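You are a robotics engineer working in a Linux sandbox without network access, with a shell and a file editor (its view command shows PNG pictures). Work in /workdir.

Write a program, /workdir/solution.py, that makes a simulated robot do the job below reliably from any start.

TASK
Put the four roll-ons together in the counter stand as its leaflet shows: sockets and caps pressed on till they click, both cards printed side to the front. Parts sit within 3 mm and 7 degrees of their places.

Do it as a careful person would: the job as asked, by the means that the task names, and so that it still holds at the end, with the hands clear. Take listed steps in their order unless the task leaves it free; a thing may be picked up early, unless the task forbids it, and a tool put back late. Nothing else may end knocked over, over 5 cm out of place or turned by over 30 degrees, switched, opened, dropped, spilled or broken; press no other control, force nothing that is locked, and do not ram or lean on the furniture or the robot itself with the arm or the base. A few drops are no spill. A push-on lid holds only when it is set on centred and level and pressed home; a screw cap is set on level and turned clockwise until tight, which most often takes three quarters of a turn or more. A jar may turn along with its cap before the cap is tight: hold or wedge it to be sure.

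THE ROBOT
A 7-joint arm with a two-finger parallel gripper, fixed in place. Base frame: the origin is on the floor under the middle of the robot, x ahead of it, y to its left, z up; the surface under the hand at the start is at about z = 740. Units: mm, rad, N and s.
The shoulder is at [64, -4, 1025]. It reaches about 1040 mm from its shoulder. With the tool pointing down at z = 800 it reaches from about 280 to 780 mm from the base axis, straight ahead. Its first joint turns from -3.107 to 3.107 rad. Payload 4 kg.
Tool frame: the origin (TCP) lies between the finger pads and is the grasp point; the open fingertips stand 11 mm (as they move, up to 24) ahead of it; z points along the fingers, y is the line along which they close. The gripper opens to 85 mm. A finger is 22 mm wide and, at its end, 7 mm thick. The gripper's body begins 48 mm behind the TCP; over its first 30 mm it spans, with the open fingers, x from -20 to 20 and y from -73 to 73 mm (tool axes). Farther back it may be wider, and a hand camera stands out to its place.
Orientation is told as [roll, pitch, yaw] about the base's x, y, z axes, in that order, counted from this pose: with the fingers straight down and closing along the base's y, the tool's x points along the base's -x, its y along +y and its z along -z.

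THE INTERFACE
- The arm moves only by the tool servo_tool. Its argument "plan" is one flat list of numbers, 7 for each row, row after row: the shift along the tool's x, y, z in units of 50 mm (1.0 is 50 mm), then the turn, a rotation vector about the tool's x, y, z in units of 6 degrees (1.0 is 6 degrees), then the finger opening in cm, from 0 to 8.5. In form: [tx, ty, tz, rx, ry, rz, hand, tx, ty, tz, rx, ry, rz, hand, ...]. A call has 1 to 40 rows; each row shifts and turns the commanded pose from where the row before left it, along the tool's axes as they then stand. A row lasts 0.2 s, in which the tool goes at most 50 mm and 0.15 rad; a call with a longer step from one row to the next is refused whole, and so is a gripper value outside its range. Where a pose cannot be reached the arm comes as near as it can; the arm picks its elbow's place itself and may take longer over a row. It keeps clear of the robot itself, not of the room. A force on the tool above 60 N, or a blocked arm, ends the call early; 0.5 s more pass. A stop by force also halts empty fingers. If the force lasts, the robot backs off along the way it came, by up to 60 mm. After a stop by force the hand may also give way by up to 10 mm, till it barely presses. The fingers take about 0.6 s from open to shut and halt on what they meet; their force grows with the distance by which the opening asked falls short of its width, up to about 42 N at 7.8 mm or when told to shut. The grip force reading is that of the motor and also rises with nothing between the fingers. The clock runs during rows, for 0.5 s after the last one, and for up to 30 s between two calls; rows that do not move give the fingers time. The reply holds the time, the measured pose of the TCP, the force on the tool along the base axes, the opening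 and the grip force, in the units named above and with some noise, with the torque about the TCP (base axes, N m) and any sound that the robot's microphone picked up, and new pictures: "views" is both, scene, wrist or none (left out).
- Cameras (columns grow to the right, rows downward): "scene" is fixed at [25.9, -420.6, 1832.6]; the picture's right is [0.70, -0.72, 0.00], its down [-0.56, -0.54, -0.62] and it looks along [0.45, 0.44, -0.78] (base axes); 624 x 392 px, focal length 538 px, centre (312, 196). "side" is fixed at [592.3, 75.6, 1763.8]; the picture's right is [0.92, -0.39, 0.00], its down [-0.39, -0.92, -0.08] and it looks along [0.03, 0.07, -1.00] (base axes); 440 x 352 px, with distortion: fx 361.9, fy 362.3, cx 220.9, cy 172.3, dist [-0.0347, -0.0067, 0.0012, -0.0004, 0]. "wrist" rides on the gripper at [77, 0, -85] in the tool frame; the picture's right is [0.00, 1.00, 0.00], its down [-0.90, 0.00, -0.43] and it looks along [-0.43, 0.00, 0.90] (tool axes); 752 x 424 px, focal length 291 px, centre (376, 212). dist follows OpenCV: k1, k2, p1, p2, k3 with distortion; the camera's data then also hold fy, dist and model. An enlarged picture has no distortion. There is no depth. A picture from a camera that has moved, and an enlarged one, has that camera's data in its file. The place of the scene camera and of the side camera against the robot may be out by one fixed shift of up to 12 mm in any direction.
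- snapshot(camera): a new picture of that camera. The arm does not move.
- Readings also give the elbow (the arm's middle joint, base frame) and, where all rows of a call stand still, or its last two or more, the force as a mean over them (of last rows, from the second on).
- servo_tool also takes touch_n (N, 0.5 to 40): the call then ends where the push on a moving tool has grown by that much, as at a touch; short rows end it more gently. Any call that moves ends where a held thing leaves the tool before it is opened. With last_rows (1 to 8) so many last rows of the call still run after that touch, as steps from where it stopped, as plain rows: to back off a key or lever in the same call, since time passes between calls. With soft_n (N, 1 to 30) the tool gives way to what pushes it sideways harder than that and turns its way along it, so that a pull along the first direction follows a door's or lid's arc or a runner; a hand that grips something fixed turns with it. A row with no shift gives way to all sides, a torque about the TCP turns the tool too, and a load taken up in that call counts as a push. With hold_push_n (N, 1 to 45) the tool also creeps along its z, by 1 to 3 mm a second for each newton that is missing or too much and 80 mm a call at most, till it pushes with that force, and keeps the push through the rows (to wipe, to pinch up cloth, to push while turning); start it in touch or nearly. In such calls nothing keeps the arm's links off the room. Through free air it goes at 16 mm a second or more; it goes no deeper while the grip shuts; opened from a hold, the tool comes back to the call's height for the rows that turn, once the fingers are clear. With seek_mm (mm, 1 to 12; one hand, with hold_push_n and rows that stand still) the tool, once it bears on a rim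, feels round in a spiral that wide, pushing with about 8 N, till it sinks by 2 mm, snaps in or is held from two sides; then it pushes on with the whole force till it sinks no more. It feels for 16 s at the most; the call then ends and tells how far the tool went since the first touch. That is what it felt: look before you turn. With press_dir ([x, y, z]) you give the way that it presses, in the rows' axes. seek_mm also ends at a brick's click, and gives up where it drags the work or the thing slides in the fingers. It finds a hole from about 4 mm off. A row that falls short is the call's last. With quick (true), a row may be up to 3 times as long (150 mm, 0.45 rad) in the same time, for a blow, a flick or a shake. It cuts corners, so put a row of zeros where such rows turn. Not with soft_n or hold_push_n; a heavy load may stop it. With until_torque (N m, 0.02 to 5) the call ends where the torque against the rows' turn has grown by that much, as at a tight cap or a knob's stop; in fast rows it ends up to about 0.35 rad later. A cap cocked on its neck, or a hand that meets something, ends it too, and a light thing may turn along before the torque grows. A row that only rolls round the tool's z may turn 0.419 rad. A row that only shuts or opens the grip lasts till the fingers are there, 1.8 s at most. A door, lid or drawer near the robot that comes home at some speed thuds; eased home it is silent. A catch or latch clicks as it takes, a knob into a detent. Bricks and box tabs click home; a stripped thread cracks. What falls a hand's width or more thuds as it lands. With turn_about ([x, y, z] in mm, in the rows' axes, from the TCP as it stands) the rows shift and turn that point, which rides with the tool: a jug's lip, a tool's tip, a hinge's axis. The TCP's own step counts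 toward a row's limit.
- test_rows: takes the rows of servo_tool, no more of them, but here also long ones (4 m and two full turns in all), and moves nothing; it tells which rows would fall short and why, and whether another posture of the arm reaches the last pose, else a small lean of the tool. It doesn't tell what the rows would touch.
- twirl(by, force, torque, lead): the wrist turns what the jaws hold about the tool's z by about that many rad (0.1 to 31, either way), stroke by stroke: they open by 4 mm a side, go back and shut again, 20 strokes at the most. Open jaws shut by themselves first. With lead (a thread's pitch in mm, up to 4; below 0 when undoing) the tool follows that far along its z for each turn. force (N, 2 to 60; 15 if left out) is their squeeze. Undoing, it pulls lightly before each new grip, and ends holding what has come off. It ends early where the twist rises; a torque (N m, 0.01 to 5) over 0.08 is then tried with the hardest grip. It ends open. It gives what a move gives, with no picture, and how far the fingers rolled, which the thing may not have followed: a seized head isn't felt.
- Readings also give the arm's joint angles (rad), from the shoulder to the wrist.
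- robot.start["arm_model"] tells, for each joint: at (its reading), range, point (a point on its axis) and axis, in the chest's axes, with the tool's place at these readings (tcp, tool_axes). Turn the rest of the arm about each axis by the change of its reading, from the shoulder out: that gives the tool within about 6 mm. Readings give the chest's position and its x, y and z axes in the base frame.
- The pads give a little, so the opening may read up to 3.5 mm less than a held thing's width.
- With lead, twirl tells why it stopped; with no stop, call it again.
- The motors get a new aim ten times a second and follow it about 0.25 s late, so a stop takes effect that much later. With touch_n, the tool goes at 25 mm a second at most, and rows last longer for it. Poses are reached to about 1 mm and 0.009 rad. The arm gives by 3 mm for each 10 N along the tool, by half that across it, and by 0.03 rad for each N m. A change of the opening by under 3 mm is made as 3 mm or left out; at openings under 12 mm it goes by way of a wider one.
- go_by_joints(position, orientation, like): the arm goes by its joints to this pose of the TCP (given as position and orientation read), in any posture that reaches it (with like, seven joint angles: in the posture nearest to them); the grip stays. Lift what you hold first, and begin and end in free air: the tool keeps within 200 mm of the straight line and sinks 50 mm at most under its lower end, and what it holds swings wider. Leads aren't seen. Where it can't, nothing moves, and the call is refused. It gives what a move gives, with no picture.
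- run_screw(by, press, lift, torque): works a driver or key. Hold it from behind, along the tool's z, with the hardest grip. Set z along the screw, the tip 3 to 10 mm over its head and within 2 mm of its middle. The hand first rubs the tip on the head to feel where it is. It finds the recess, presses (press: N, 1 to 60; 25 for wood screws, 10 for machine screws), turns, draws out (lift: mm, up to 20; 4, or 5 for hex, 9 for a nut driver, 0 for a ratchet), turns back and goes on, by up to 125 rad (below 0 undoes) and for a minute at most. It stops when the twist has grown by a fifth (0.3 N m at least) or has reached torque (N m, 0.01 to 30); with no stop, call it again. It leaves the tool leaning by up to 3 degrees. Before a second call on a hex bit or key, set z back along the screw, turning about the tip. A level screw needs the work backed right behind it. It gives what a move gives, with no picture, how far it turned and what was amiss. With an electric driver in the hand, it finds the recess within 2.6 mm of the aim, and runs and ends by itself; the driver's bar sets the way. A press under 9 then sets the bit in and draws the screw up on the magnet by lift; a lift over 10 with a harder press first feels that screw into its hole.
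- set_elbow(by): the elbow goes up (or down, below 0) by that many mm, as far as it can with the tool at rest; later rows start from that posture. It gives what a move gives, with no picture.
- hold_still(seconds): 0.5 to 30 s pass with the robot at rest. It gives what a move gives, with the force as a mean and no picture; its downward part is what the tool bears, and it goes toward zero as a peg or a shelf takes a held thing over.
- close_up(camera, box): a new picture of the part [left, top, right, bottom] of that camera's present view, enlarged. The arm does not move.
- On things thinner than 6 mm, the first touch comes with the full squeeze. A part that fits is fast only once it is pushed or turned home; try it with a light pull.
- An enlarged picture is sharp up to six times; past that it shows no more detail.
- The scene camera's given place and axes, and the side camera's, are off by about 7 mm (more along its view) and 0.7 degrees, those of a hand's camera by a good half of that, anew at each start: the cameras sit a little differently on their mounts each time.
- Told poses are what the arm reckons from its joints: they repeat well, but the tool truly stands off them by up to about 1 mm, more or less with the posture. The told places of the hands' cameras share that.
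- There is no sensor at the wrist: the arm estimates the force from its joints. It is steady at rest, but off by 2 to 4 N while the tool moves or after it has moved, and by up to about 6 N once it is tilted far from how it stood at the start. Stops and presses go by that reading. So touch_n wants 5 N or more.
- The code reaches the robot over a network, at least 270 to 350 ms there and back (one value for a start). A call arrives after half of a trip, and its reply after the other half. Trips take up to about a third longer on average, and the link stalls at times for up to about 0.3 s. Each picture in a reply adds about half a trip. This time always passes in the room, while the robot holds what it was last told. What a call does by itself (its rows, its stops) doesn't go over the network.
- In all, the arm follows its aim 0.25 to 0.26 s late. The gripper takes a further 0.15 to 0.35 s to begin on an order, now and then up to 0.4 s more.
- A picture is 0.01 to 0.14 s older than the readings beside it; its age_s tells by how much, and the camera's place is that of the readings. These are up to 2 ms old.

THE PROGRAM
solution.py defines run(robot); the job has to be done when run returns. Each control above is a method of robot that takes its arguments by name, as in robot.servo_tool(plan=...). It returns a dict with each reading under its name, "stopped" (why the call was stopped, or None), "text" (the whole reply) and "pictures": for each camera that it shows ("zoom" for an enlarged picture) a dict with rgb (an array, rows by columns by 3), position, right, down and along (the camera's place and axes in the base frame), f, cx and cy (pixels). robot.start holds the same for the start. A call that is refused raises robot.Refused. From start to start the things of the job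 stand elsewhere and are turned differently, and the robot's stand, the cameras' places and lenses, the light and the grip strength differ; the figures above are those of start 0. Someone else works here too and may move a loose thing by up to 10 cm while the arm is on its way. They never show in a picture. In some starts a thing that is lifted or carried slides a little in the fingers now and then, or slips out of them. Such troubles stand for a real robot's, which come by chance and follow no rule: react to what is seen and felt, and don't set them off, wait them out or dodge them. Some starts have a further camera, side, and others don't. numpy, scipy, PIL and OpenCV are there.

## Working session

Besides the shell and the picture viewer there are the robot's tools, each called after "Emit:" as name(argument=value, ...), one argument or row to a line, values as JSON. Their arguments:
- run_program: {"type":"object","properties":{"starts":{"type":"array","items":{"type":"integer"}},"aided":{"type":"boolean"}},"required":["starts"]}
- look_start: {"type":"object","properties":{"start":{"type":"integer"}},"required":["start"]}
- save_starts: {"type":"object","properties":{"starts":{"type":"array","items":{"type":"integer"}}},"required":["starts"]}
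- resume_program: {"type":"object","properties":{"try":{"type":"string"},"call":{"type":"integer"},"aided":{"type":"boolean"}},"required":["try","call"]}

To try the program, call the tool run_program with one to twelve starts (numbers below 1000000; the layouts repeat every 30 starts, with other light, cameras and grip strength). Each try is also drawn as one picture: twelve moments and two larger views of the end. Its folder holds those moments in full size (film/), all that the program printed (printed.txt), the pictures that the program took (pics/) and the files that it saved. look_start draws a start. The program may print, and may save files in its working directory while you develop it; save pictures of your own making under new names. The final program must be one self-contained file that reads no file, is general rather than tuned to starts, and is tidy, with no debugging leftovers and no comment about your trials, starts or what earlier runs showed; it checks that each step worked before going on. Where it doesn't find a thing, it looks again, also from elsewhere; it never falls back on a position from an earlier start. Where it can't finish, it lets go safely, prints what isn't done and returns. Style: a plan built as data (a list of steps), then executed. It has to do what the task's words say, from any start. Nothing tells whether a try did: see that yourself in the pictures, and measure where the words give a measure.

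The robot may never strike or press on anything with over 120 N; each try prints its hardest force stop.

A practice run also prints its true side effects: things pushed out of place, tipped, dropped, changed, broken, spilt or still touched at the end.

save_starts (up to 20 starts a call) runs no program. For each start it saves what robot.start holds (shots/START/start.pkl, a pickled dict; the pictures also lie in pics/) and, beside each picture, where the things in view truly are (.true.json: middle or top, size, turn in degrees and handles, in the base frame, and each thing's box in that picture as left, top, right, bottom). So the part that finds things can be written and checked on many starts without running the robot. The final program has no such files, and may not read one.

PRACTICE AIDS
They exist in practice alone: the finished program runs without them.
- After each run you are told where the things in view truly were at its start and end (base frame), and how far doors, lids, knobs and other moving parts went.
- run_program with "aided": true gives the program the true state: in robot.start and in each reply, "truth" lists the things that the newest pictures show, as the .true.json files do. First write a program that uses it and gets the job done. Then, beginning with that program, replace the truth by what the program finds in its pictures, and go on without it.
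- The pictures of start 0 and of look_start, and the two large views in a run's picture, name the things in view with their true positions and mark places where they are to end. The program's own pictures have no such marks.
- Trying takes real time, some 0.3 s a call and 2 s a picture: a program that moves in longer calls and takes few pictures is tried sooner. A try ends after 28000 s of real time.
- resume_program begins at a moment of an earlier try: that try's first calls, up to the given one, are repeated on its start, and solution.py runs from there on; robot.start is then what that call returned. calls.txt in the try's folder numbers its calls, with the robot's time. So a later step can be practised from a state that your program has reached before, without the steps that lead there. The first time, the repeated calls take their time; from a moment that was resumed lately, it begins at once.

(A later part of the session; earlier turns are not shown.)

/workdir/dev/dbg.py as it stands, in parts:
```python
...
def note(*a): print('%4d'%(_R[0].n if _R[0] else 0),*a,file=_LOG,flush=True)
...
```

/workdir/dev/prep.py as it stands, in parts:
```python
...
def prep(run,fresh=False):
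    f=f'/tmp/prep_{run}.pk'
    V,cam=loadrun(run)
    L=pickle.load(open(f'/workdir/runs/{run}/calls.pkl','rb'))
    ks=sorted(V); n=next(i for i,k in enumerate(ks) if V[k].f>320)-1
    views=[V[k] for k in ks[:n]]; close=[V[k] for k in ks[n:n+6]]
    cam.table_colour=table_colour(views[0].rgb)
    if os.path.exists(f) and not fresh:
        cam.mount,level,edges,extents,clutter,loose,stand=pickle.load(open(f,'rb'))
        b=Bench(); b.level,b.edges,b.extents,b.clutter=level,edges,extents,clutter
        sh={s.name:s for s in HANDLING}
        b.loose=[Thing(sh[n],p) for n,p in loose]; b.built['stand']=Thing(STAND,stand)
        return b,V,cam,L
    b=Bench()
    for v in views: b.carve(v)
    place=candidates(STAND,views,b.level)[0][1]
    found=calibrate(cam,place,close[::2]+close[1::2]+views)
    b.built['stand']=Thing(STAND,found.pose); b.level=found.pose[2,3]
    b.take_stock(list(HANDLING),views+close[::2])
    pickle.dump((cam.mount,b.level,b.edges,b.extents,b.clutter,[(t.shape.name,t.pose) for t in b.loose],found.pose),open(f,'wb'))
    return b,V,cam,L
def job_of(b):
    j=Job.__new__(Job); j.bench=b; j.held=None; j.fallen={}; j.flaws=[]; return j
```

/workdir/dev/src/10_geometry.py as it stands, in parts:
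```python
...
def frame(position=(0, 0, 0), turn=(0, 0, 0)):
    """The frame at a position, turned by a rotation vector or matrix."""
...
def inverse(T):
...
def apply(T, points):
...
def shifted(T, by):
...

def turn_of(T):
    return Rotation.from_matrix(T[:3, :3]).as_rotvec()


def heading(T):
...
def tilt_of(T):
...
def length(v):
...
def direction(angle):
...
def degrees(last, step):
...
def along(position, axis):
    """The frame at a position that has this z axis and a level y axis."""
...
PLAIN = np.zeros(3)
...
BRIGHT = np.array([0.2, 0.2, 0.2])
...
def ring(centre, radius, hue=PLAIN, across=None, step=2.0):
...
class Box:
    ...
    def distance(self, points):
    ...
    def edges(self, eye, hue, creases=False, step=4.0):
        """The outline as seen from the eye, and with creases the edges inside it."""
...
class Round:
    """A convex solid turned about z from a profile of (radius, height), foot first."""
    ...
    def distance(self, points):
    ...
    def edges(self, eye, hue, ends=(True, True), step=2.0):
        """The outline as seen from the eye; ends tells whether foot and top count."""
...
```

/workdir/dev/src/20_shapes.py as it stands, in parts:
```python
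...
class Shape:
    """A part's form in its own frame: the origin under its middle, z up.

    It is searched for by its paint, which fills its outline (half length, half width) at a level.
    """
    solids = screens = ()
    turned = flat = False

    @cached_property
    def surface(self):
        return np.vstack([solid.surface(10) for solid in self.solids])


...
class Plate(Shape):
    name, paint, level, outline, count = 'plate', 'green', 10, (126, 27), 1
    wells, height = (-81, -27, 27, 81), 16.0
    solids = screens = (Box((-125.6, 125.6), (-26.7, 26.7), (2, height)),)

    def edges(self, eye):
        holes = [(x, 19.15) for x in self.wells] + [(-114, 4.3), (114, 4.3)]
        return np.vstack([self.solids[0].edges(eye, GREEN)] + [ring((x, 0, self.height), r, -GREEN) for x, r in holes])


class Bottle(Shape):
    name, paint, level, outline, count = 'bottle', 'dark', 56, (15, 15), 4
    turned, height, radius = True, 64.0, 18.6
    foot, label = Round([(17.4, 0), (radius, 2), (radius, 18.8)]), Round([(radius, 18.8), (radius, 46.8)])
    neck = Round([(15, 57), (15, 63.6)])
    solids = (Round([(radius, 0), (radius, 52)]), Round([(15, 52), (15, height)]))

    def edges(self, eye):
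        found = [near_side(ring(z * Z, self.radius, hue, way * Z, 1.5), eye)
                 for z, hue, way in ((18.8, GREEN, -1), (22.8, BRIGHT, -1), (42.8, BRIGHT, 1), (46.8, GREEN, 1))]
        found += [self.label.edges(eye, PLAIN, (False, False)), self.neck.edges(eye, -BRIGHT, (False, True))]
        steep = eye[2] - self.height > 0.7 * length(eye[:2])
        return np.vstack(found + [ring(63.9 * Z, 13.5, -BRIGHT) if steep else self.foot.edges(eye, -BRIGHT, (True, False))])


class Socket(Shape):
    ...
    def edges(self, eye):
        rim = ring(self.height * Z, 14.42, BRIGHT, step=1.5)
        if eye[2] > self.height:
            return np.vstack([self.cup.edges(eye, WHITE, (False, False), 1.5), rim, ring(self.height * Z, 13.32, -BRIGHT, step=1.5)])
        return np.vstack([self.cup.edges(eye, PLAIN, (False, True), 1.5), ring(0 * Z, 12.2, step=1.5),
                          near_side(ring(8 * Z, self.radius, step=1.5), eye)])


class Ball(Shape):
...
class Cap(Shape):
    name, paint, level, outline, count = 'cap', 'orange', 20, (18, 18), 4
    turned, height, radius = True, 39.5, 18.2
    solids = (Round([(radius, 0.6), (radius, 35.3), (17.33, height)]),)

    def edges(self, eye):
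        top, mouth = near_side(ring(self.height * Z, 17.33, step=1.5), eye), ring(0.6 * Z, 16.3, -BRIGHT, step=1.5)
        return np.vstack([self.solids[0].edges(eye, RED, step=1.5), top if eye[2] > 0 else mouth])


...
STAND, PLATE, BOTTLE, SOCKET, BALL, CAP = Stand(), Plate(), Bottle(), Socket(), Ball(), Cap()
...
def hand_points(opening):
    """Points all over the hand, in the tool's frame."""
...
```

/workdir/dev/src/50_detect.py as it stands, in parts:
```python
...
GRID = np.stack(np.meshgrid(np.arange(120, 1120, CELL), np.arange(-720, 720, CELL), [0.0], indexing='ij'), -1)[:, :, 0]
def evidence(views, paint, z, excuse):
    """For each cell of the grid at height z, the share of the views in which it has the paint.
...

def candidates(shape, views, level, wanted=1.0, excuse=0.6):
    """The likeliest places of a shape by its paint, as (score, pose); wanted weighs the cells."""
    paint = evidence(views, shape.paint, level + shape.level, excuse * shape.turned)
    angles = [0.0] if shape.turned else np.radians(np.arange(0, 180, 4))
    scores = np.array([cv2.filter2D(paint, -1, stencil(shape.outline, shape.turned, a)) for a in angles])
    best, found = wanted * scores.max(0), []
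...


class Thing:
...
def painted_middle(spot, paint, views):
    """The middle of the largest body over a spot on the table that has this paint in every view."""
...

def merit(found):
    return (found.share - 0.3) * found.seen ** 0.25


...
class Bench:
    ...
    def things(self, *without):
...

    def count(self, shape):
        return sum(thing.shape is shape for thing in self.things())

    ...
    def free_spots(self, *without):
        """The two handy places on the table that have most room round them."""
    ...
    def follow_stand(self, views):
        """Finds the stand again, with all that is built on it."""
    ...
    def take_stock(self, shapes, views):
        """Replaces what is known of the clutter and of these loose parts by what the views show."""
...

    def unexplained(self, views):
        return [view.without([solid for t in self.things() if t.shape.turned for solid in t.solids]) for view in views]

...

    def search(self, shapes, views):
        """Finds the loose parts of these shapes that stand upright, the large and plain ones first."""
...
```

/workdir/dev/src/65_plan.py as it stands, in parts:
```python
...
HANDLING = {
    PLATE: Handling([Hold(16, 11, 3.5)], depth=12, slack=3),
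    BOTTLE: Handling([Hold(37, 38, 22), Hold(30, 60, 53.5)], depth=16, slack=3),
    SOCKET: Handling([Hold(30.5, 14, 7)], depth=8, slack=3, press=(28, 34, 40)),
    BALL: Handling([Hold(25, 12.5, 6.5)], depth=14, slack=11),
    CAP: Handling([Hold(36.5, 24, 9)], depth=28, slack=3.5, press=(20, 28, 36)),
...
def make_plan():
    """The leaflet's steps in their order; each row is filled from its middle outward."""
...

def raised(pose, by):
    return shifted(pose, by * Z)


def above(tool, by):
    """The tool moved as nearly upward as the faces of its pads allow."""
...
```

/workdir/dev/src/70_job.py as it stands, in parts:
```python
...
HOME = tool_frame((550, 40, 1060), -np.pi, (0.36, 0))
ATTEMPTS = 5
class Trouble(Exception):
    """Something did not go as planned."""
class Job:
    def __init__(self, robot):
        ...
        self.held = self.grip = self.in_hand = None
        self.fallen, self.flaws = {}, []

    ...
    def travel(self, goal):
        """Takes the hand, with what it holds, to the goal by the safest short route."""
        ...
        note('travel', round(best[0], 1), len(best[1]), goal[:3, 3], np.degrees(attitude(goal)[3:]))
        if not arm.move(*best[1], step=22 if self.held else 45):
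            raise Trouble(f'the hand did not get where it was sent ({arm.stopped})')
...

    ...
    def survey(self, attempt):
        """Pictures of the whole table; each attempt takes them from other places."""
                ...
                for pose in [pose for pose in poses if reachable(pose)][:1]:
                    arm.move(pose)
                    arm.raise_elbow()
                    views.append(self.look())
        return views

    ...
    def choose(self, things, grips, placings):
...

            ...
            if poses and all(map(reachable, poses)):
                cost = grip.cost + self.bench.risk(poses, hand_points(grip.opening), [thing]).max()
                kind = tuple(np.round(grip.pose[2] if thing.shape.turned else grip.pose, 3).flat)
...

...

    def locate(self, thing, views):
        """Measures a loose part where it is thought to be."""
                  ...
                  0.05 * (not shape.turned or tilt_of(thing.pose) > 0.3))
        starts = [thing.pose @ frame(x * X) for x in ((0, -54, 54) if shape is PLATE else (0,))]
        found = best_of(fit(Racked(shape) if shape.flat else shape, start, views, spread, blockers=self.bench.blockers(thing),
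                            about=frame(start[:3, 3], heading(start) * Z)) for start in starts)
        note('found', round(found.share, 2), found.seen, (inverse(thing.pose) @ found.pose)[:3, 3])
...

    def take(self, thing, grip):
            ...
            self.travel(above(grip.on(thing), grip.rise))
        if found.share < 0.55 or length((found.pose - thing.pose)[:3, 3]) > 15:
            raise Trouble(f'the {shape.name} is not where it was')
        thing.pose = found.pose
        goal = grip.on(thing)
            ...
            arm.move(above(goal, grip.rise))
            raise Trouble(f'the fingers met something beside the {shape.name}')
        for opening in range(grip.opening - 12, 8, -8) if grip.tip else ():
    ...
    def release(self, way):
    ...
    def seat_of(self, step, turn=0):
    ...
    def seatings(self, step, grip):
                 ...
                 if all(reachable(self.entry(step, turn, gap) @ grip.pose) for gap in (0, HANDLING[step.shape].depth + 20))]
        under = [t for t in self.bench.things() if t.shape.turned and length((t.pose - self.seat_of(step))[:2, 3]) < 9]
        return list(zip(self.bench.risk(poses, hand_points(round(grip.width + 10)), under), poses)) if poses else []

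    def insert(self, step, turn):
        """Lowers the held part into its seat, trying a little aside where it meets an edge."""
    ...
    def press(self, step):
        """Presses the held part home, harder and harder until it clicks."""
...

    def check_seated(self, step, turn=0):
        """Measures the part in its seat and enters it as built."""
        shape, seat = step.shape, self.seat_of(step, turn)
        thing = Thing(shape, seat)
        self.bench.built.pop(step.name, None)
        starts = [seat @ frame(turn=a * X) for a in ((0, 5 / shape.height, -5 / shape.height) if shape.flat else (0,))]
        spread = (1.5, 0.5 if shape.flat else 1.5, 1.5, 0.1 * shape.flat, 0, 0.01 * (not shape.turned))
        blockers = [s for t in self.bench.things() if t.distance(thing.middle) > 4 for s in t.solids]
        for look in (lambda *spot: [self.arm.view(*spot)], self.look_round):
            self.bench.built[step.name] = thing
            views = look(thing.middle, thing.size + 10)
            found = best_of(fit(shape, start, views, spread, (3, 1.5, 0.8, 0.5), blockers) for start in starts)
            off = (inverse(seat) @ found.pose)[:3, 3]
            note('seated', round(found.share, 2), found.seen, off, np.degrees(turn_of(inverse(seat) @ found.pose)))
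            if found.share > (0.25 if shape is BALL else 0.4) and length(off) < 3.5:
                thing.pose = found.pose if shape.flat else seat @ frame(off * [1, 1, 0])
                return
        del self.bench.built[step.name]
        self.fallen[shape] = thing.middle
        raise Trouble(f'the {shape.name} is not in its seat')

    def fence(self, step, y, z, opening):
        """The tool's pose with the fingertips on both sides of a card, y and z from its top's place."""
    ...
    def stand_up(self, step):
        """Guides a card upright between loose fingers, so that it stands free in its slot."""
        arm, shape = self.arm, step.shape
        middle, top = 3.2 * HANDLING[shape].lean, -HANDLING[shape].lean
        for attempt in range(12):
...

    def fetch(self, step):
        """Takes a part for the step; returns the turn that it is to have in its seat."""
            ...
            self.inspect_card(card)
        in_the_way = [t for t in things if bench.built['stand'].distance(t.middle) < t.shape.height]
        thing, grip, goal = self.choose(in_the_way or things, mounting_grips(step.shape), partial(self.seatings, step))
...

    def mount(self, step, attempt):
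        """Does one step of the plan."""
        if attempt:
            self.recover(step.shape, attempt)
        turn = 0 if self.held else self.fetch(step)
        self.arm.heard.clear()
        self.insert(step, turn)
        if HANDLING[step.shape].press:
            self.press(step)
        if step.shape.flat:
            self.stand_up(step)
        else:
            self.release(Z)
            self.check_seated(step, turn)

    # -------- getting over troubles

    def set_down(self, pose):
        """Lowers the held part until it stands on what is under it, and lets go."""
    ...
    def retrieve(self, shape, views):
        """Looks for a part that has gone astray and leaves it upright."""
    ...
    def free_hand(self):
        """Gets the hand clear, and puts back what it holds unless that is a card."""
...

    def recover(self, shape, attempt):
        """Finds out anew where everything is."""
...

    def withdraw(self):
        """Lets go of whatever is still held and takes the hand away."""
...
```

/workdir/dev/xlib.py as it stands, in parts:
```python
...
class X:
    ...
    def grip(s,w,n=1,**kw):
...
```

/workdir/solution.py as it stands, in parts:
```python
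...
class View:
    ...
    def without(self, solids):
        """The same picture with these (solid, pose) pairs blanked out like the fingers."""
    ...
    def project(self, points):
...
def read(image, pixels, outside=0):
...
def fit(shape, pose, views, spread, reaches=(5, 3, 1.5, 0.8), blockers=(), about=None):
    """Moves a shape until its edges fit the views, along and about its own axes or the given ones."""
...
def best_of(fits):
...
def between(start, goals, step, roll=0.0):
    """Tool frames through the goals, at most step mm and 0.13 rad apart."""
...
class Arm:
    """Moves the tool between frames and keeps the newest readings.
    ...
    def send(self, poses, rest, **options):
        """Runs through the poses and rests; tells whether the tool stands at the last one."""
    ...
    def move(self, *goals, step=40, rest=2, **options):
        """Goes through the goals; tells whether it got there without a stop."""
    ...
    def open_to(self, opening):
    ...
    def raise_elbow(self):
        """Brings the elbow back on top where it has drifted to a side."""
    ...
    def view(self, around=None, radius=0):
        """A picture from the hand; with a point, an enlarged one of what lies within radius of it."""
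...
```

```bash
cd /workdir/dev; python3 - <<'E'
s=open('src/20_shapes.py').read()
s=s.replace("""        steep = eye[2] - self.height > 0.7 * length(eye[:2])
        return np.vstack(found + [ring(63.9 * Z, 13.5, -BRIGHT) if steep else self.foot.edges(eye, -BRIGHT, (True, False))])
""","""        if eye[2] > self.height:
            found.append(ring(63.9 * Z, 13.5, -BRIGHT))
        if eye[2] < self.height + 0.7 * length(eye[:2]):
            found += [self.foot.edges(eye, PLAIN, (True, False)), self.shoulder.edges(eye, PLAIN, (False, False), 1)]
        return np.vstack(found)
""")
s=s.replace("""    neck = Round([(15, 57), (15, 63.6)])
""","""    shoulder, neck = Round([(15, 53), (15, 57)]), Round([(15, 57), (15, 63.6)])
""")
open('src/20_shapes.py','w').write(s)

s=open('src/50_detect.py').read()
old=s[s.index("    def unexplained("):s.index("    def search(")]
new='''    def unexplained(self, shape, views):
        """The views without the known parts that could be taken for this shape."""
        alike = [t for t in self.things() if t.shape.turned and t.shape.coat == shape.coat]
        return [view.without([solid for thing in alike for solid in thing.solids]) for view in views]

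    def strays(self, shape, views, near):
        """The spots whose paint may be that of a part gone astray near a point, the likeliest first."""
        views = self.unexplained(shape, views)
        wanted = self.top * (1 - 0.5 * self.foreign) / (1 + length((GRID - near)[..., :2]) / 600)
        looks = [(shape, shape.level)] + [(BALL if shape is BOTTLE else shape, z) for z in (12, 24, 40, 60, 85)]
        found = [(score, place[:3, 3] + min(z, 85 if look is not BOTTLE else 32) * Z) for look, z in looks
                 for score, place in candidates(look, views, self.level, wanted, z, 0.2)]
        points = []
        for score, point in sorted(found, key=lambda f: -f[0]):
            if len(points) < 5 and all(length((point - other)[:2]) > 30 for other in points):
                note('   stray', shape.name, round(score, 2), point)
                points.append(point)
        return points

    def examine(self, shape, point, views):
        """The part of this shape that lies near a point in whatever way, or None."""
        views, centre = self.unexplained(shape, views), frame(shape.height / 2 * Z)
        if shape.turned:
            middle = painted_middle(point * [1, 1, 0] + self.level * Z, shape.coat, views)
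            slants = [np.cos(up) * way + np.sin(up) * Z for up in degrees(50, 50) for way in direction(degrees(180, 30)[1:])]
            starts = [along(point, Z)] + [along(middle, axis) for axis in ([Z] if shape is BALL else [Z, -Z] + slants)]
        else:
            starts = [raised(place, z) for z in (8, 24, 40, 56) for _, place in
                      candidates(shape, views, self.level, length((GRID - point)[..., :2]) < 60, z)]
        spread = np.array([8, 8, 8, 0.3, 0.3, 0.2 * (not shape.turned)]) * ((1, 1, 1, 0, 0, 0) if shape is BALL else 1)
        rough = [fit(shape, start @ inverse(centre), views, spread, (8, 5, 3, 2), about=start) for start in starts]
        fine = [fit(shape, f.pose, views, 0.4 * spread, (3, 2, 1.2, 0.8), about=f.pose @ centre) for f in sorted(rough, key=merit)[-8:]]
        for f in sorted(fine, key=merit)[::-1][:3]: note('      ', round(f.share, 2), f.seen, round(merit(f), 1), Thing(shape, f.pose).middle, f.pose[:3, 2].round(2).tolist())
        fine = [f for f in fine if f.share > 0.5 and f.seen > 60]
        if not fine:
            return None
        pose = max(fine, key=merit).pose
        if tilt_of(pose) < 0.05:
            pose = frame(pose[:3, 3], heading(pose) * Z)
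            pose[2, 3] = max(pose[2, 3], self.level)
        return Thing(shape, along(pose[:3, 3], pose[:3, 2]) if shape.turned else pose)

'''
s=s.replace(old,new)
old=s[s.index("def candidates("):s.index("    angles = [0.0]")]
new='''def candidates(shape, views, level, wanted=1.0, height=None, excuse=0.6):
    """The likeliest places of a shape by its paint, as (score, pose); wanted weighs the cells."""
    paint = evidence(views, shape.paint, level + (height or shape.level), excuse * shape.turned)
'''
s=s.replace(old,new)
s=s.replace('''def merit(found):''','''def holds_ball(socket, views):
    """A ball is bright, where an empty socket is darker within than at its rim."""
    middle, rim = (np.median([read(v.colours, v.project(apply(socket, ring(SOCKET.height * Z, radius)[:, :3]))[None]).mean(2)
                              for v in views]) for radius in (4.5, 13.9))
    note('ball light', round(middle, 2), round(middle ** 2 / rim, 2))
    return middle ** 2 > 0.88 * rim


def merit(found):''')
s=s.replace('''    def count(self, shape):''','''    def stacked(self, pose):
        """The round parts that stand on one axis with this place."""
        return [t for t in self.things() if t.shape.turned and length((t.pose - pose)[:2, 3]) < 9]

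    def count(self, shape):''')
open('src/50_detect.py','w').write(s)

s=open('src/20_shapes.py').read()
s=s.replace("""    It is searched for by its paint, which fills its outline (half length, half width) at a level.
""","""    It is searched for by its paint, which fills its outline (half length, half width) at a level;
    its coat is the paint round its middle.
""").replace("    turned = flat = False\n","    turned = flat = False\n    coat = 'white'\n")
s=s.replace("    turned, height, radius = True, 39.5, 18.2\n","    turned, height, radius, coat = True, 39.5, 18.2, paint\n")
s=s.replace("    wells, height = (-81, -27, 27, 81), 16.0\n","    wells, height, coat = (-81, -27, 27, 81), 16.0, paint\n")
open('src/20_shapes.py','w').write(s)

s=open('src/65_plan.py').read()
s=s.replace('''def raised(pose, by):
    return shifted(pose, by * Z)


''','')
open('src/65_plan.py','w').write(s)
s=open('src/10_geometry.py').read()
s=s.replace('''def turn_of(T):''','''def raised(T, by):
    return shifted(T, by * Z)


def turn_of(T):''')
open('src/10_geometry.py','w').write(s)

s=open('src/70_job.py').read()
def rep(a,b,new):
    global s
    i=s.index(a); j=s.index(b,i); s=s[:i]+new+s[j:]
s=s.replace("""        if not arm.move(*best[1], step=22 if self.held else 45):""","""        if not arm.move(*best[1], step=22 if self.held else 45, **({'touch_n': 15} if best[0] > 40 else {})):""")
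s=s.replace("""                    arm.move(pose)
                    arm.raise_elbow()
""","""                    if not arm.move(pose) and arm.stopped:
                        raise Trouble(f'the hand was stopped as it looked round ({arm.stopped})')
                    arm.raise_elbow()
""")
s=s.replace("hand_points(grip.opening), [thing]).max()","hand_points(grip.opening), [thing, *self.bench.stacked(thing.pose)]).max()")
s=s.replace("""        under = [t for t in self.bench.things() if t.shape.turned and length((t.pose - self.seat_of(step))[:2, 3]) < 9]
""","""        under = self.bench.stacked(self.seat_of(step))
""")
s=s.replace("""        if found.share < 0.55 or length((found.pose - thing.pose)[:3, 3]) > 15:
            raise Trouble(f'the {shape.name} is not where it was')
""","""        if found.share < 0.5 or length((found.pose - thing.pose)[:3, 3]) > 15:
            raise self.lost(thing, 'is not where it was')
""")
s=s.replace("""            raise Trouble(f'the fingers met something beside the {shape.name}')""","""            raise self.lost(thing, 'has something in the way of the fingers')""")
s=s.replace("blockers=self.bench.blockers(thing),\n                            about","blockers=blockers,\n                            about")
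s=s.replace("""        starts = [thing.pose @ frame(x * X)""","""        blockers = self.bench.blockers(thing, *self.bench.stacked(thing.pose))
        starts = [thing.pose @ frame(x * X)""")
s=s.replace('''    def locate(self, thing, views):''','''    def lost(self, thing, why):
        """Gives up what is known of a part's place; returns the trouble to raise."""
        self.astray[thing.shape] = thing.middle
        self.bench.loose = [t for t in self.bench.loose if t is not thing]
        return Trouble(f'the {thing.shape.name} {why}')

    def locate(self, thing, views):''')
s=s.replace("self.fallen","self.astray")
rep("    def check_seated(","    def fence(",'''    def check_seated(self, step, turn=0):
        """Measures the part in its seat and enters it as built. A ball is measured by its socket."""
        bench, shape, seat = self.bench, step.shape, self.seat_of(step, turn)
        thing = bench.built[step.name] = Thing(shape, seat)
        model, place = (SOCKET, bench.built[step.on].pose) if shape is BALL else (shape, seat)
        starts = [place @ frame(turn=a * X) for a in ((0, 5 / shape.height, -5 / shape.height) if shape.flat else (0,))]
        spread = (1.5, 0.5 if shape.flat else 1.5, 1.5, 0.1 * shape.flat, 0, 0.01 * (not shape.turned))
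        blockers = [s for t in bench.things(thing) if t.distance(thing.middle) > 4 for s in t.solids]
        with suppress(Trouble):
            for look in (lambda *spot: [self.arm.view(*spot)], self.look_round)[length(self.arm.pose[:3, 3] - thing.middle) > 150:]:
                views = look(thing.middle, thing.size + 10)
                found = best_of(fit(model, start, views, spread, (3, 1.5, 0.8, 0.5), blockers) for start in starts)
                off = (inverse(place) @ found.pose)[:3, 3]
                note('seated', round(found.share, 2), found.seen, off, np.degrees(turn_of(inverse(place) @ found.pose)))
                if length(off) < 3.5 and (holds_ball(found.pose, views) if shape is BALL else found.share > 0.5):
                    thing.pose = found.pose if shape.flat else seat @ frame(off * [1, 1, 0])
                    return
        del bench.built[step.name]
        raise self.lost(thing, 'is not in its seat')

''')
rep("        middle, top = 3.2","    def fetch(",'''        middle = 3.2 * HANDLING[shape].lean
        for attempt in range(12):
            top = -middle
            if not self.held:
                top = apply(inverse(self.seat_of(step)) @ self.bench.built[step.name].pose, shape.height * Z)[1]
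                note('top', round(top, 1))
                if abs(top) < 2.2:
                    return
                arm.open_to(16)
                self.travel(self.fence(step, top, 20, 16))
                arm.move(self.fence(step, top, 8, 16), self.fence(step, top, -4, 16), step=4, touch_n=6)
                arm.open_to(0)
            arm.open_to(6)
            self.held = None
            y = middle - np.sign(top) * (0.7, 0.7, 1.2, 0.2)[attempt % 4]
            arm.move(self.fence(step, y, -4, 6), step=1, rest=5)
            arm.move(self.fence(step, y, 3, 6), step=1, rest=0)
            arm.move(self.fence(step, y, 20, 6), step=10, rest=4)
            self.check_seated(step)
        raise Trouble(f'the {shape.name} leans in its slot')

''')
s=s.replace("""        in_the_way = [t for t in things if bench.built['stand'].distance(t.middle) < t.shape.height]""","""        in_the_way = [t for t in things if bench.built['stand'].distance(t.middle * [1, 1, 0] + (bench.level + 10) * Z) < 15]""")
rep("    def mount(","    # -------- getting over",'''    def mount(self, step, attempt):
        """Does one step of the plan."""
        if attempt:
            self.recover(step, attempt)
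        if step.name not in self.bench.built:
            turn = 0 if self.held else self.fetch(step)
            self.arm.heard.clear()
            self.insert(step, turn)
            if HANDLING[step.shape].press:
                self.press(step)
            if not step.shape.flat:
                self.release(Z)
                self.check_seated(step, turn)
        if step.shape.flat:
            self.stand_up(step)

''')
s=s.replace("bench.strays(shape, views, self.astray.get(shape))","bench.strays(shape, views, self.astray.get(shape, bench.middle))")
rep("    def recover(","    def withdraw(",'''    def recover(self, step, attempt):
        """Finds out anew where everything is, and whether a part that got away is in its seat after all."""
        bench, shape = self.bench, step.shape
        self.free_hand()
        views = [self.arm.view()] if self.held else self.survey(attempt)
        bench.follow_stand(views)
        if self.held:
            return
        bench.take_stock([s for s in HANDLING if s.flat or s not in self.astray], views)
        near = self.astray.get(shape)
        if near is not None and length((near - self.seat_of(step)[:3, 3])[:2]) < 60:
            with suppress(Trouble):
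                self.check_seated(step)
                if HANDLING[shape].press:
                    bench.loose.append(bench.built.pop(step.name))
        if bench.count(shape) < shape.count and not shape.flat:
            self.retrieve(shape, views)

''')
s=s[:s.index("    def withdraw(")]+'''    def withdraw(self, attempt):
        """Lets go of whatever is still held and takes the hand away."""
        self.free_hand()
        if self.held:
            self.set_down(frame(self.bench.free_spots()[0], heading(self.held.pose) * Z))
            self.travel(HOME)


def persist(robot, name, action):
    """Runs action(attempt) until it gets through; tells whether it did."""
    for attempt in range(ATTEMPTS):
        note('====', name, attempt)
        try:
            action(attempt)
            return True
        except (Trouble, robot.Refused) as trouble:
            note('TROUBLE', trouble)
            print(f'{name}: {trouble}')
    return False


def run(robot):
    job, plan = Job(robot), make_plan()
    if persist(robot, 'looking round', job.prepare):
        while plan and persist(robot, plan[0].name, partial(job.mount, plan[0])):
            plan.pop(0)
    persist(robot, 'withdrawing', job.withdraw)
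    print('Not done: ' + ', '.join(step.name for step in plan) if plan else 'All steps are done.')
'''
s=s.replace("self.astray, self.flaws = {}, []","self.astray = {}")
open('src/70_job.py','w').write(s)
E
sed -i 's/j.fallen={}; j.flaws=\[\]/j.astray={}/; s/b=Bench(); b.level,b.edges/b=Bench(); b.foreign=cv2.resize(clutter,GRID.shape[1::-1])>31; b.level,b.edges/' prep.py
cat > slip.py <<'E'
# dev only: lets parts go in mid-carry
SLIP_KINDS=(PLATE,BOTTLE,SOCKET,BALL,CAP); SLIP_SEED=0; SKIP_CARDS=True
_rng=[None]; _todo=set(); _mount=Job.mount; _insert=Job.insert; _move=Arm.move; _armed=[None]
def _mount2(self,step,attempt):
    if _rng[0] is None:
        _rng[0]=np.random.default_rng(SLIP_SEED+int(abs(self.arm.robot.start['position'][0])*10))
        for k in SLIP_KINDS:
            names=[s.name for s in make_plan() if s.shape is k]
            if k is not PLATE or _rng[0].random()<0.6: _todo.add(_rng[0].choice(names))
        note('SLIPS',_todo)
    if SKIP_CARDS and step.shape.flat: return
    _mount(self,step,attempt)
def _insert2(self,step,turn):
    if step.name in _todo: _todo.discard(step.name); _armed[0]=self
    _insert(self,step,turn)
def _move2(self,*goals,step=40,**kw):
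    job,_armed[0]=_armed[0],None
    if job is None: return _move(self,*goals,step=step,**kw)
    poses=between(self.aim,goals,step,self.roll); k=int(_rng[0].uniform(0.15,1.1)*len(poses))
    self.send(poses[:max(k-3,1)],0); self.opening=job.grip.width+(20 if job.held.shape is PLATE else 9)
    self.send(poses[max(k-3,1):k+1],5); note('SLIPPED',job.held.shape.name,self.pose[:3,3],k,len(poses))
    raise Trouble('injected slip')
Job.mount,Job.insert,Arm.move=_mount2,_insert2,_move2
E
./mk.sh dbg.py slip.py; python3 t24.py b | cut -c1-140; python3 -m pyflakes ../solution.py 2>/dev/null | head
```

```text
14 3 b 4.5 True 0.8 744 2.6 [452. 279. 759.] [0.17, -0.98, 0.0] | next 0.66 743 1.9 [-0.17, 0.98, -0.0]
15 2 b 4.7 True 0.8 744 2.6 [605.  11. 775.] [-0.18, 0.98, 0.0] | next 0.68 744 2.0 [0.18, -0.98, 0.0]
15 7 b 4.2 True 0.81 794 2.7 [381. 131. 759.] [0.29, 0.96, -0.0] | next 0.66 754 1.9 [-0.29, -0.96, 0.0]
18 1 b 2.9 False 0.18 417 -0.5 [663. 177. 852.] [0.06, 0.54, -0.84] | next 0.18 450 -0.5 [0.85, 0.47, 0.25]
18 3 b 3.4 True 0.85 678 2.8 [633.  57. 780.] [0.97, 0.0, 0.25] | next 0.75 620 2.2 [-0.97, -0.0, -0.24]
22 2 b 4.9 True 0.81 778 2.7 [612.  71. 774.] [0.62, -0.79, -0.0] | next 0.65 754 1.8 [-0.62, 0.79, 0.0]
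22 3 b 4.9 True 0.83 743 2.8 [458.  91. 759.] [-0.02, -1.0, -0.0] | next
22 11 b 4.8 True 0.79 790 2.6 [612.  71. 774.] [0.62, -0.79, -0.0] | next 0.65 755 1.9 [-0.62, 0.79, -0.0]
22 12 b 3.4 True 0.83 743 2.8 [458.  91. 758.] [-0.03, -1.0, -0.0] | next 0.62 787 1.7 [0.03, 1.0, -0.0]
```

```bash
cd /workdir; ls; ls dev dev/src; wc -l dev/src/* solution.py; cat dev/mk.sh; cat dev/slip.py; cat dev/dbg.py
```

```text
dev
mont.py
pics
runs
shots
solution.py
start0
v
dev:
ba.py
c1.py
c2.py
cal0.pk
cal31.pk
cal32.pk
cal33.pk
cal34.pk
cal35.pk
cal36.pk
cal37.pk
cal38.pk
cal39.pk
core.py
dbg.py
e1.py
e2.py
e3.py
e4.py
e5.py
e6.py
e7.py
e8.py
e9.py
jl.py
joint.py
k005.npy
m1.pk
m1.py
m2.py
mk.sh
prep.py
slip.py
src
src_017
t0.py
t1.py
t10.py
t11.py
t12.py
t13.py
t14.py
t15.py
t16.py
t17.py
t18.py
t19.py
t2.py
t20.py
t21.py
t22.py
t23.py
t24.py
t25.py
t3.py
t4.py
t5.py
t6.py
t7.py
t8.py
t9.py
tomo.py
util.py
x1.py
x2.py
x3.py
xl.py
xlib.py

dev/src:
10_geometry.py
20_shapes.py
30_vision.py
40_calibrate.py
50_detect.py
60_arm.py
65_plan.py
70_job.py
   200 dev/src/10_geometry.py
   186 dev/src/20_shapes.py
   212 dev/src/30_vision.py
    23 dev/src/40_calibrate.py
   301 dev/src/50_detect.py
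   129 dev/src/60_arm.py
   111 dev/src/65_plan.py
   443 dev/src/70_job.py
  1674 solution.py
  3279 total
#!/bin/bash
cd /workdir/dev; (for f in src/*.py "$@"; do cat $f; echo; echo; done) > ../solution.py
# dev only: lets parts go in mid-carry
SLIP_KINDS=(PLATE,BOTTLE,SOCKET,BALL,CAP); SLIP_SEED=0; SKIP_CARDS=True
_rng=[None]; _todo=set(); _mount=Job.mount; _insert=Job.insert; _move=Arm.move; _armed=[None]
def _mount2(self,step,attempt):
    if _rng[0] is None:
        _rng[0]=np.random.default_rng(SLIP_SEED+int(abs(self.arm.robot.start['position'][0])*10))
        for k in SLIP_KINDS:
            names=[s.name for s in make_plan() if s.shape is k]
            if k is not PLATE or _rng[0].random()<0.6: _todo.add(_rng[0].choice(names))
        note('SLIPS',_todo)
    if SKIP_CARDS and step.shape.flat: return
    _mount(self,step,attempt)
def _insert2(self,step,turn):
    if step.name in _todo: _todo.discard(step.name); _armed[0]=self
    _insert(self,step,turn)
def _move2(self,*goals,step=40,**kw):
    job,_armed[0]=_armed[0],None
    if job is None: return _move(self,*goals,step=step,**kw)
    poses=between(self.aim,goals,step,self.roll); k=int(_rng[0].uniform(0.15,1.1)*len(poses))
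    self.send(poses[:max(k-3,1)],0); self.opening=job.grip.width+(20 if job.held.shape is PLATE else 9)
    self.send(poses[max(k-3,1):k+1],5); note('SLIPPED',job.held.shape.name,self.pose[:3,3],k,len(poses))
    raise Trouble('injected slip')
Job.mount,Job.insert,Arm.move=_mount2,_insert2,_move2
# development harness
import pickle, os, time, traceback
np.set_printoptions(suppress=True, precision=1, linewidth=250)
_LOG=open('notes.txt','w'); _R=[None]
def note(*a): print('%4d'%(_R[0].n if _R[0] else 0),*a,file=_LOG,flush=True)
class Tap:
    def __init__(s, robot): s.r=robot; s.start=robot.start; s.Refused=robot.Refused; s.log=[]; s.n=0; s.truth=[]
    def __getattr__(s, name):
        def call(**kw):
            r=getattr(s.r,name)(**kw); s.n+=1
            s.log.append((name,kw,{k:v for k,v in r.items() if k not in('pictures',)}))
            if 'truth' in r: s.truth=r['truth']
            odd={k:v for k,v in r.items() if 'stopped' not in k and k not in("joints allow a turn about the tool's z of",'mean force','text','t','position','orientation','ft_force','moment','width','finger_force','joint angles','elbow','chest position','chest axes','pictures','arm_model','truth')}
            if r.get('stopped') and 'changed by as much' not in r['stopped']: odd['stopped']=r['stopped']
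            for k in('hardest press of base, trunk or arm so far','stops so far'): odd.pop(k,0)
            if odd and odd!={'heard':'snap'} and name in('servo_tool','hold_still','go_by_joints'): note('   !!',r['t'],r['position'],r['width'],odd)
            return r
        return call
_run=run
def run(robot):
    tap=_R[0]=Tap(robot); t0=time.time()
    try: _run(tap)
    except Exception as e:
        note(traceback.format_exc()); print('EXC',repr(e))
    finally:
        note('end, real',round(time.time()-t0),'cpu',round(time.process_time())); pickle.dump(tap.log,open('calls.pkl','wb'))
```

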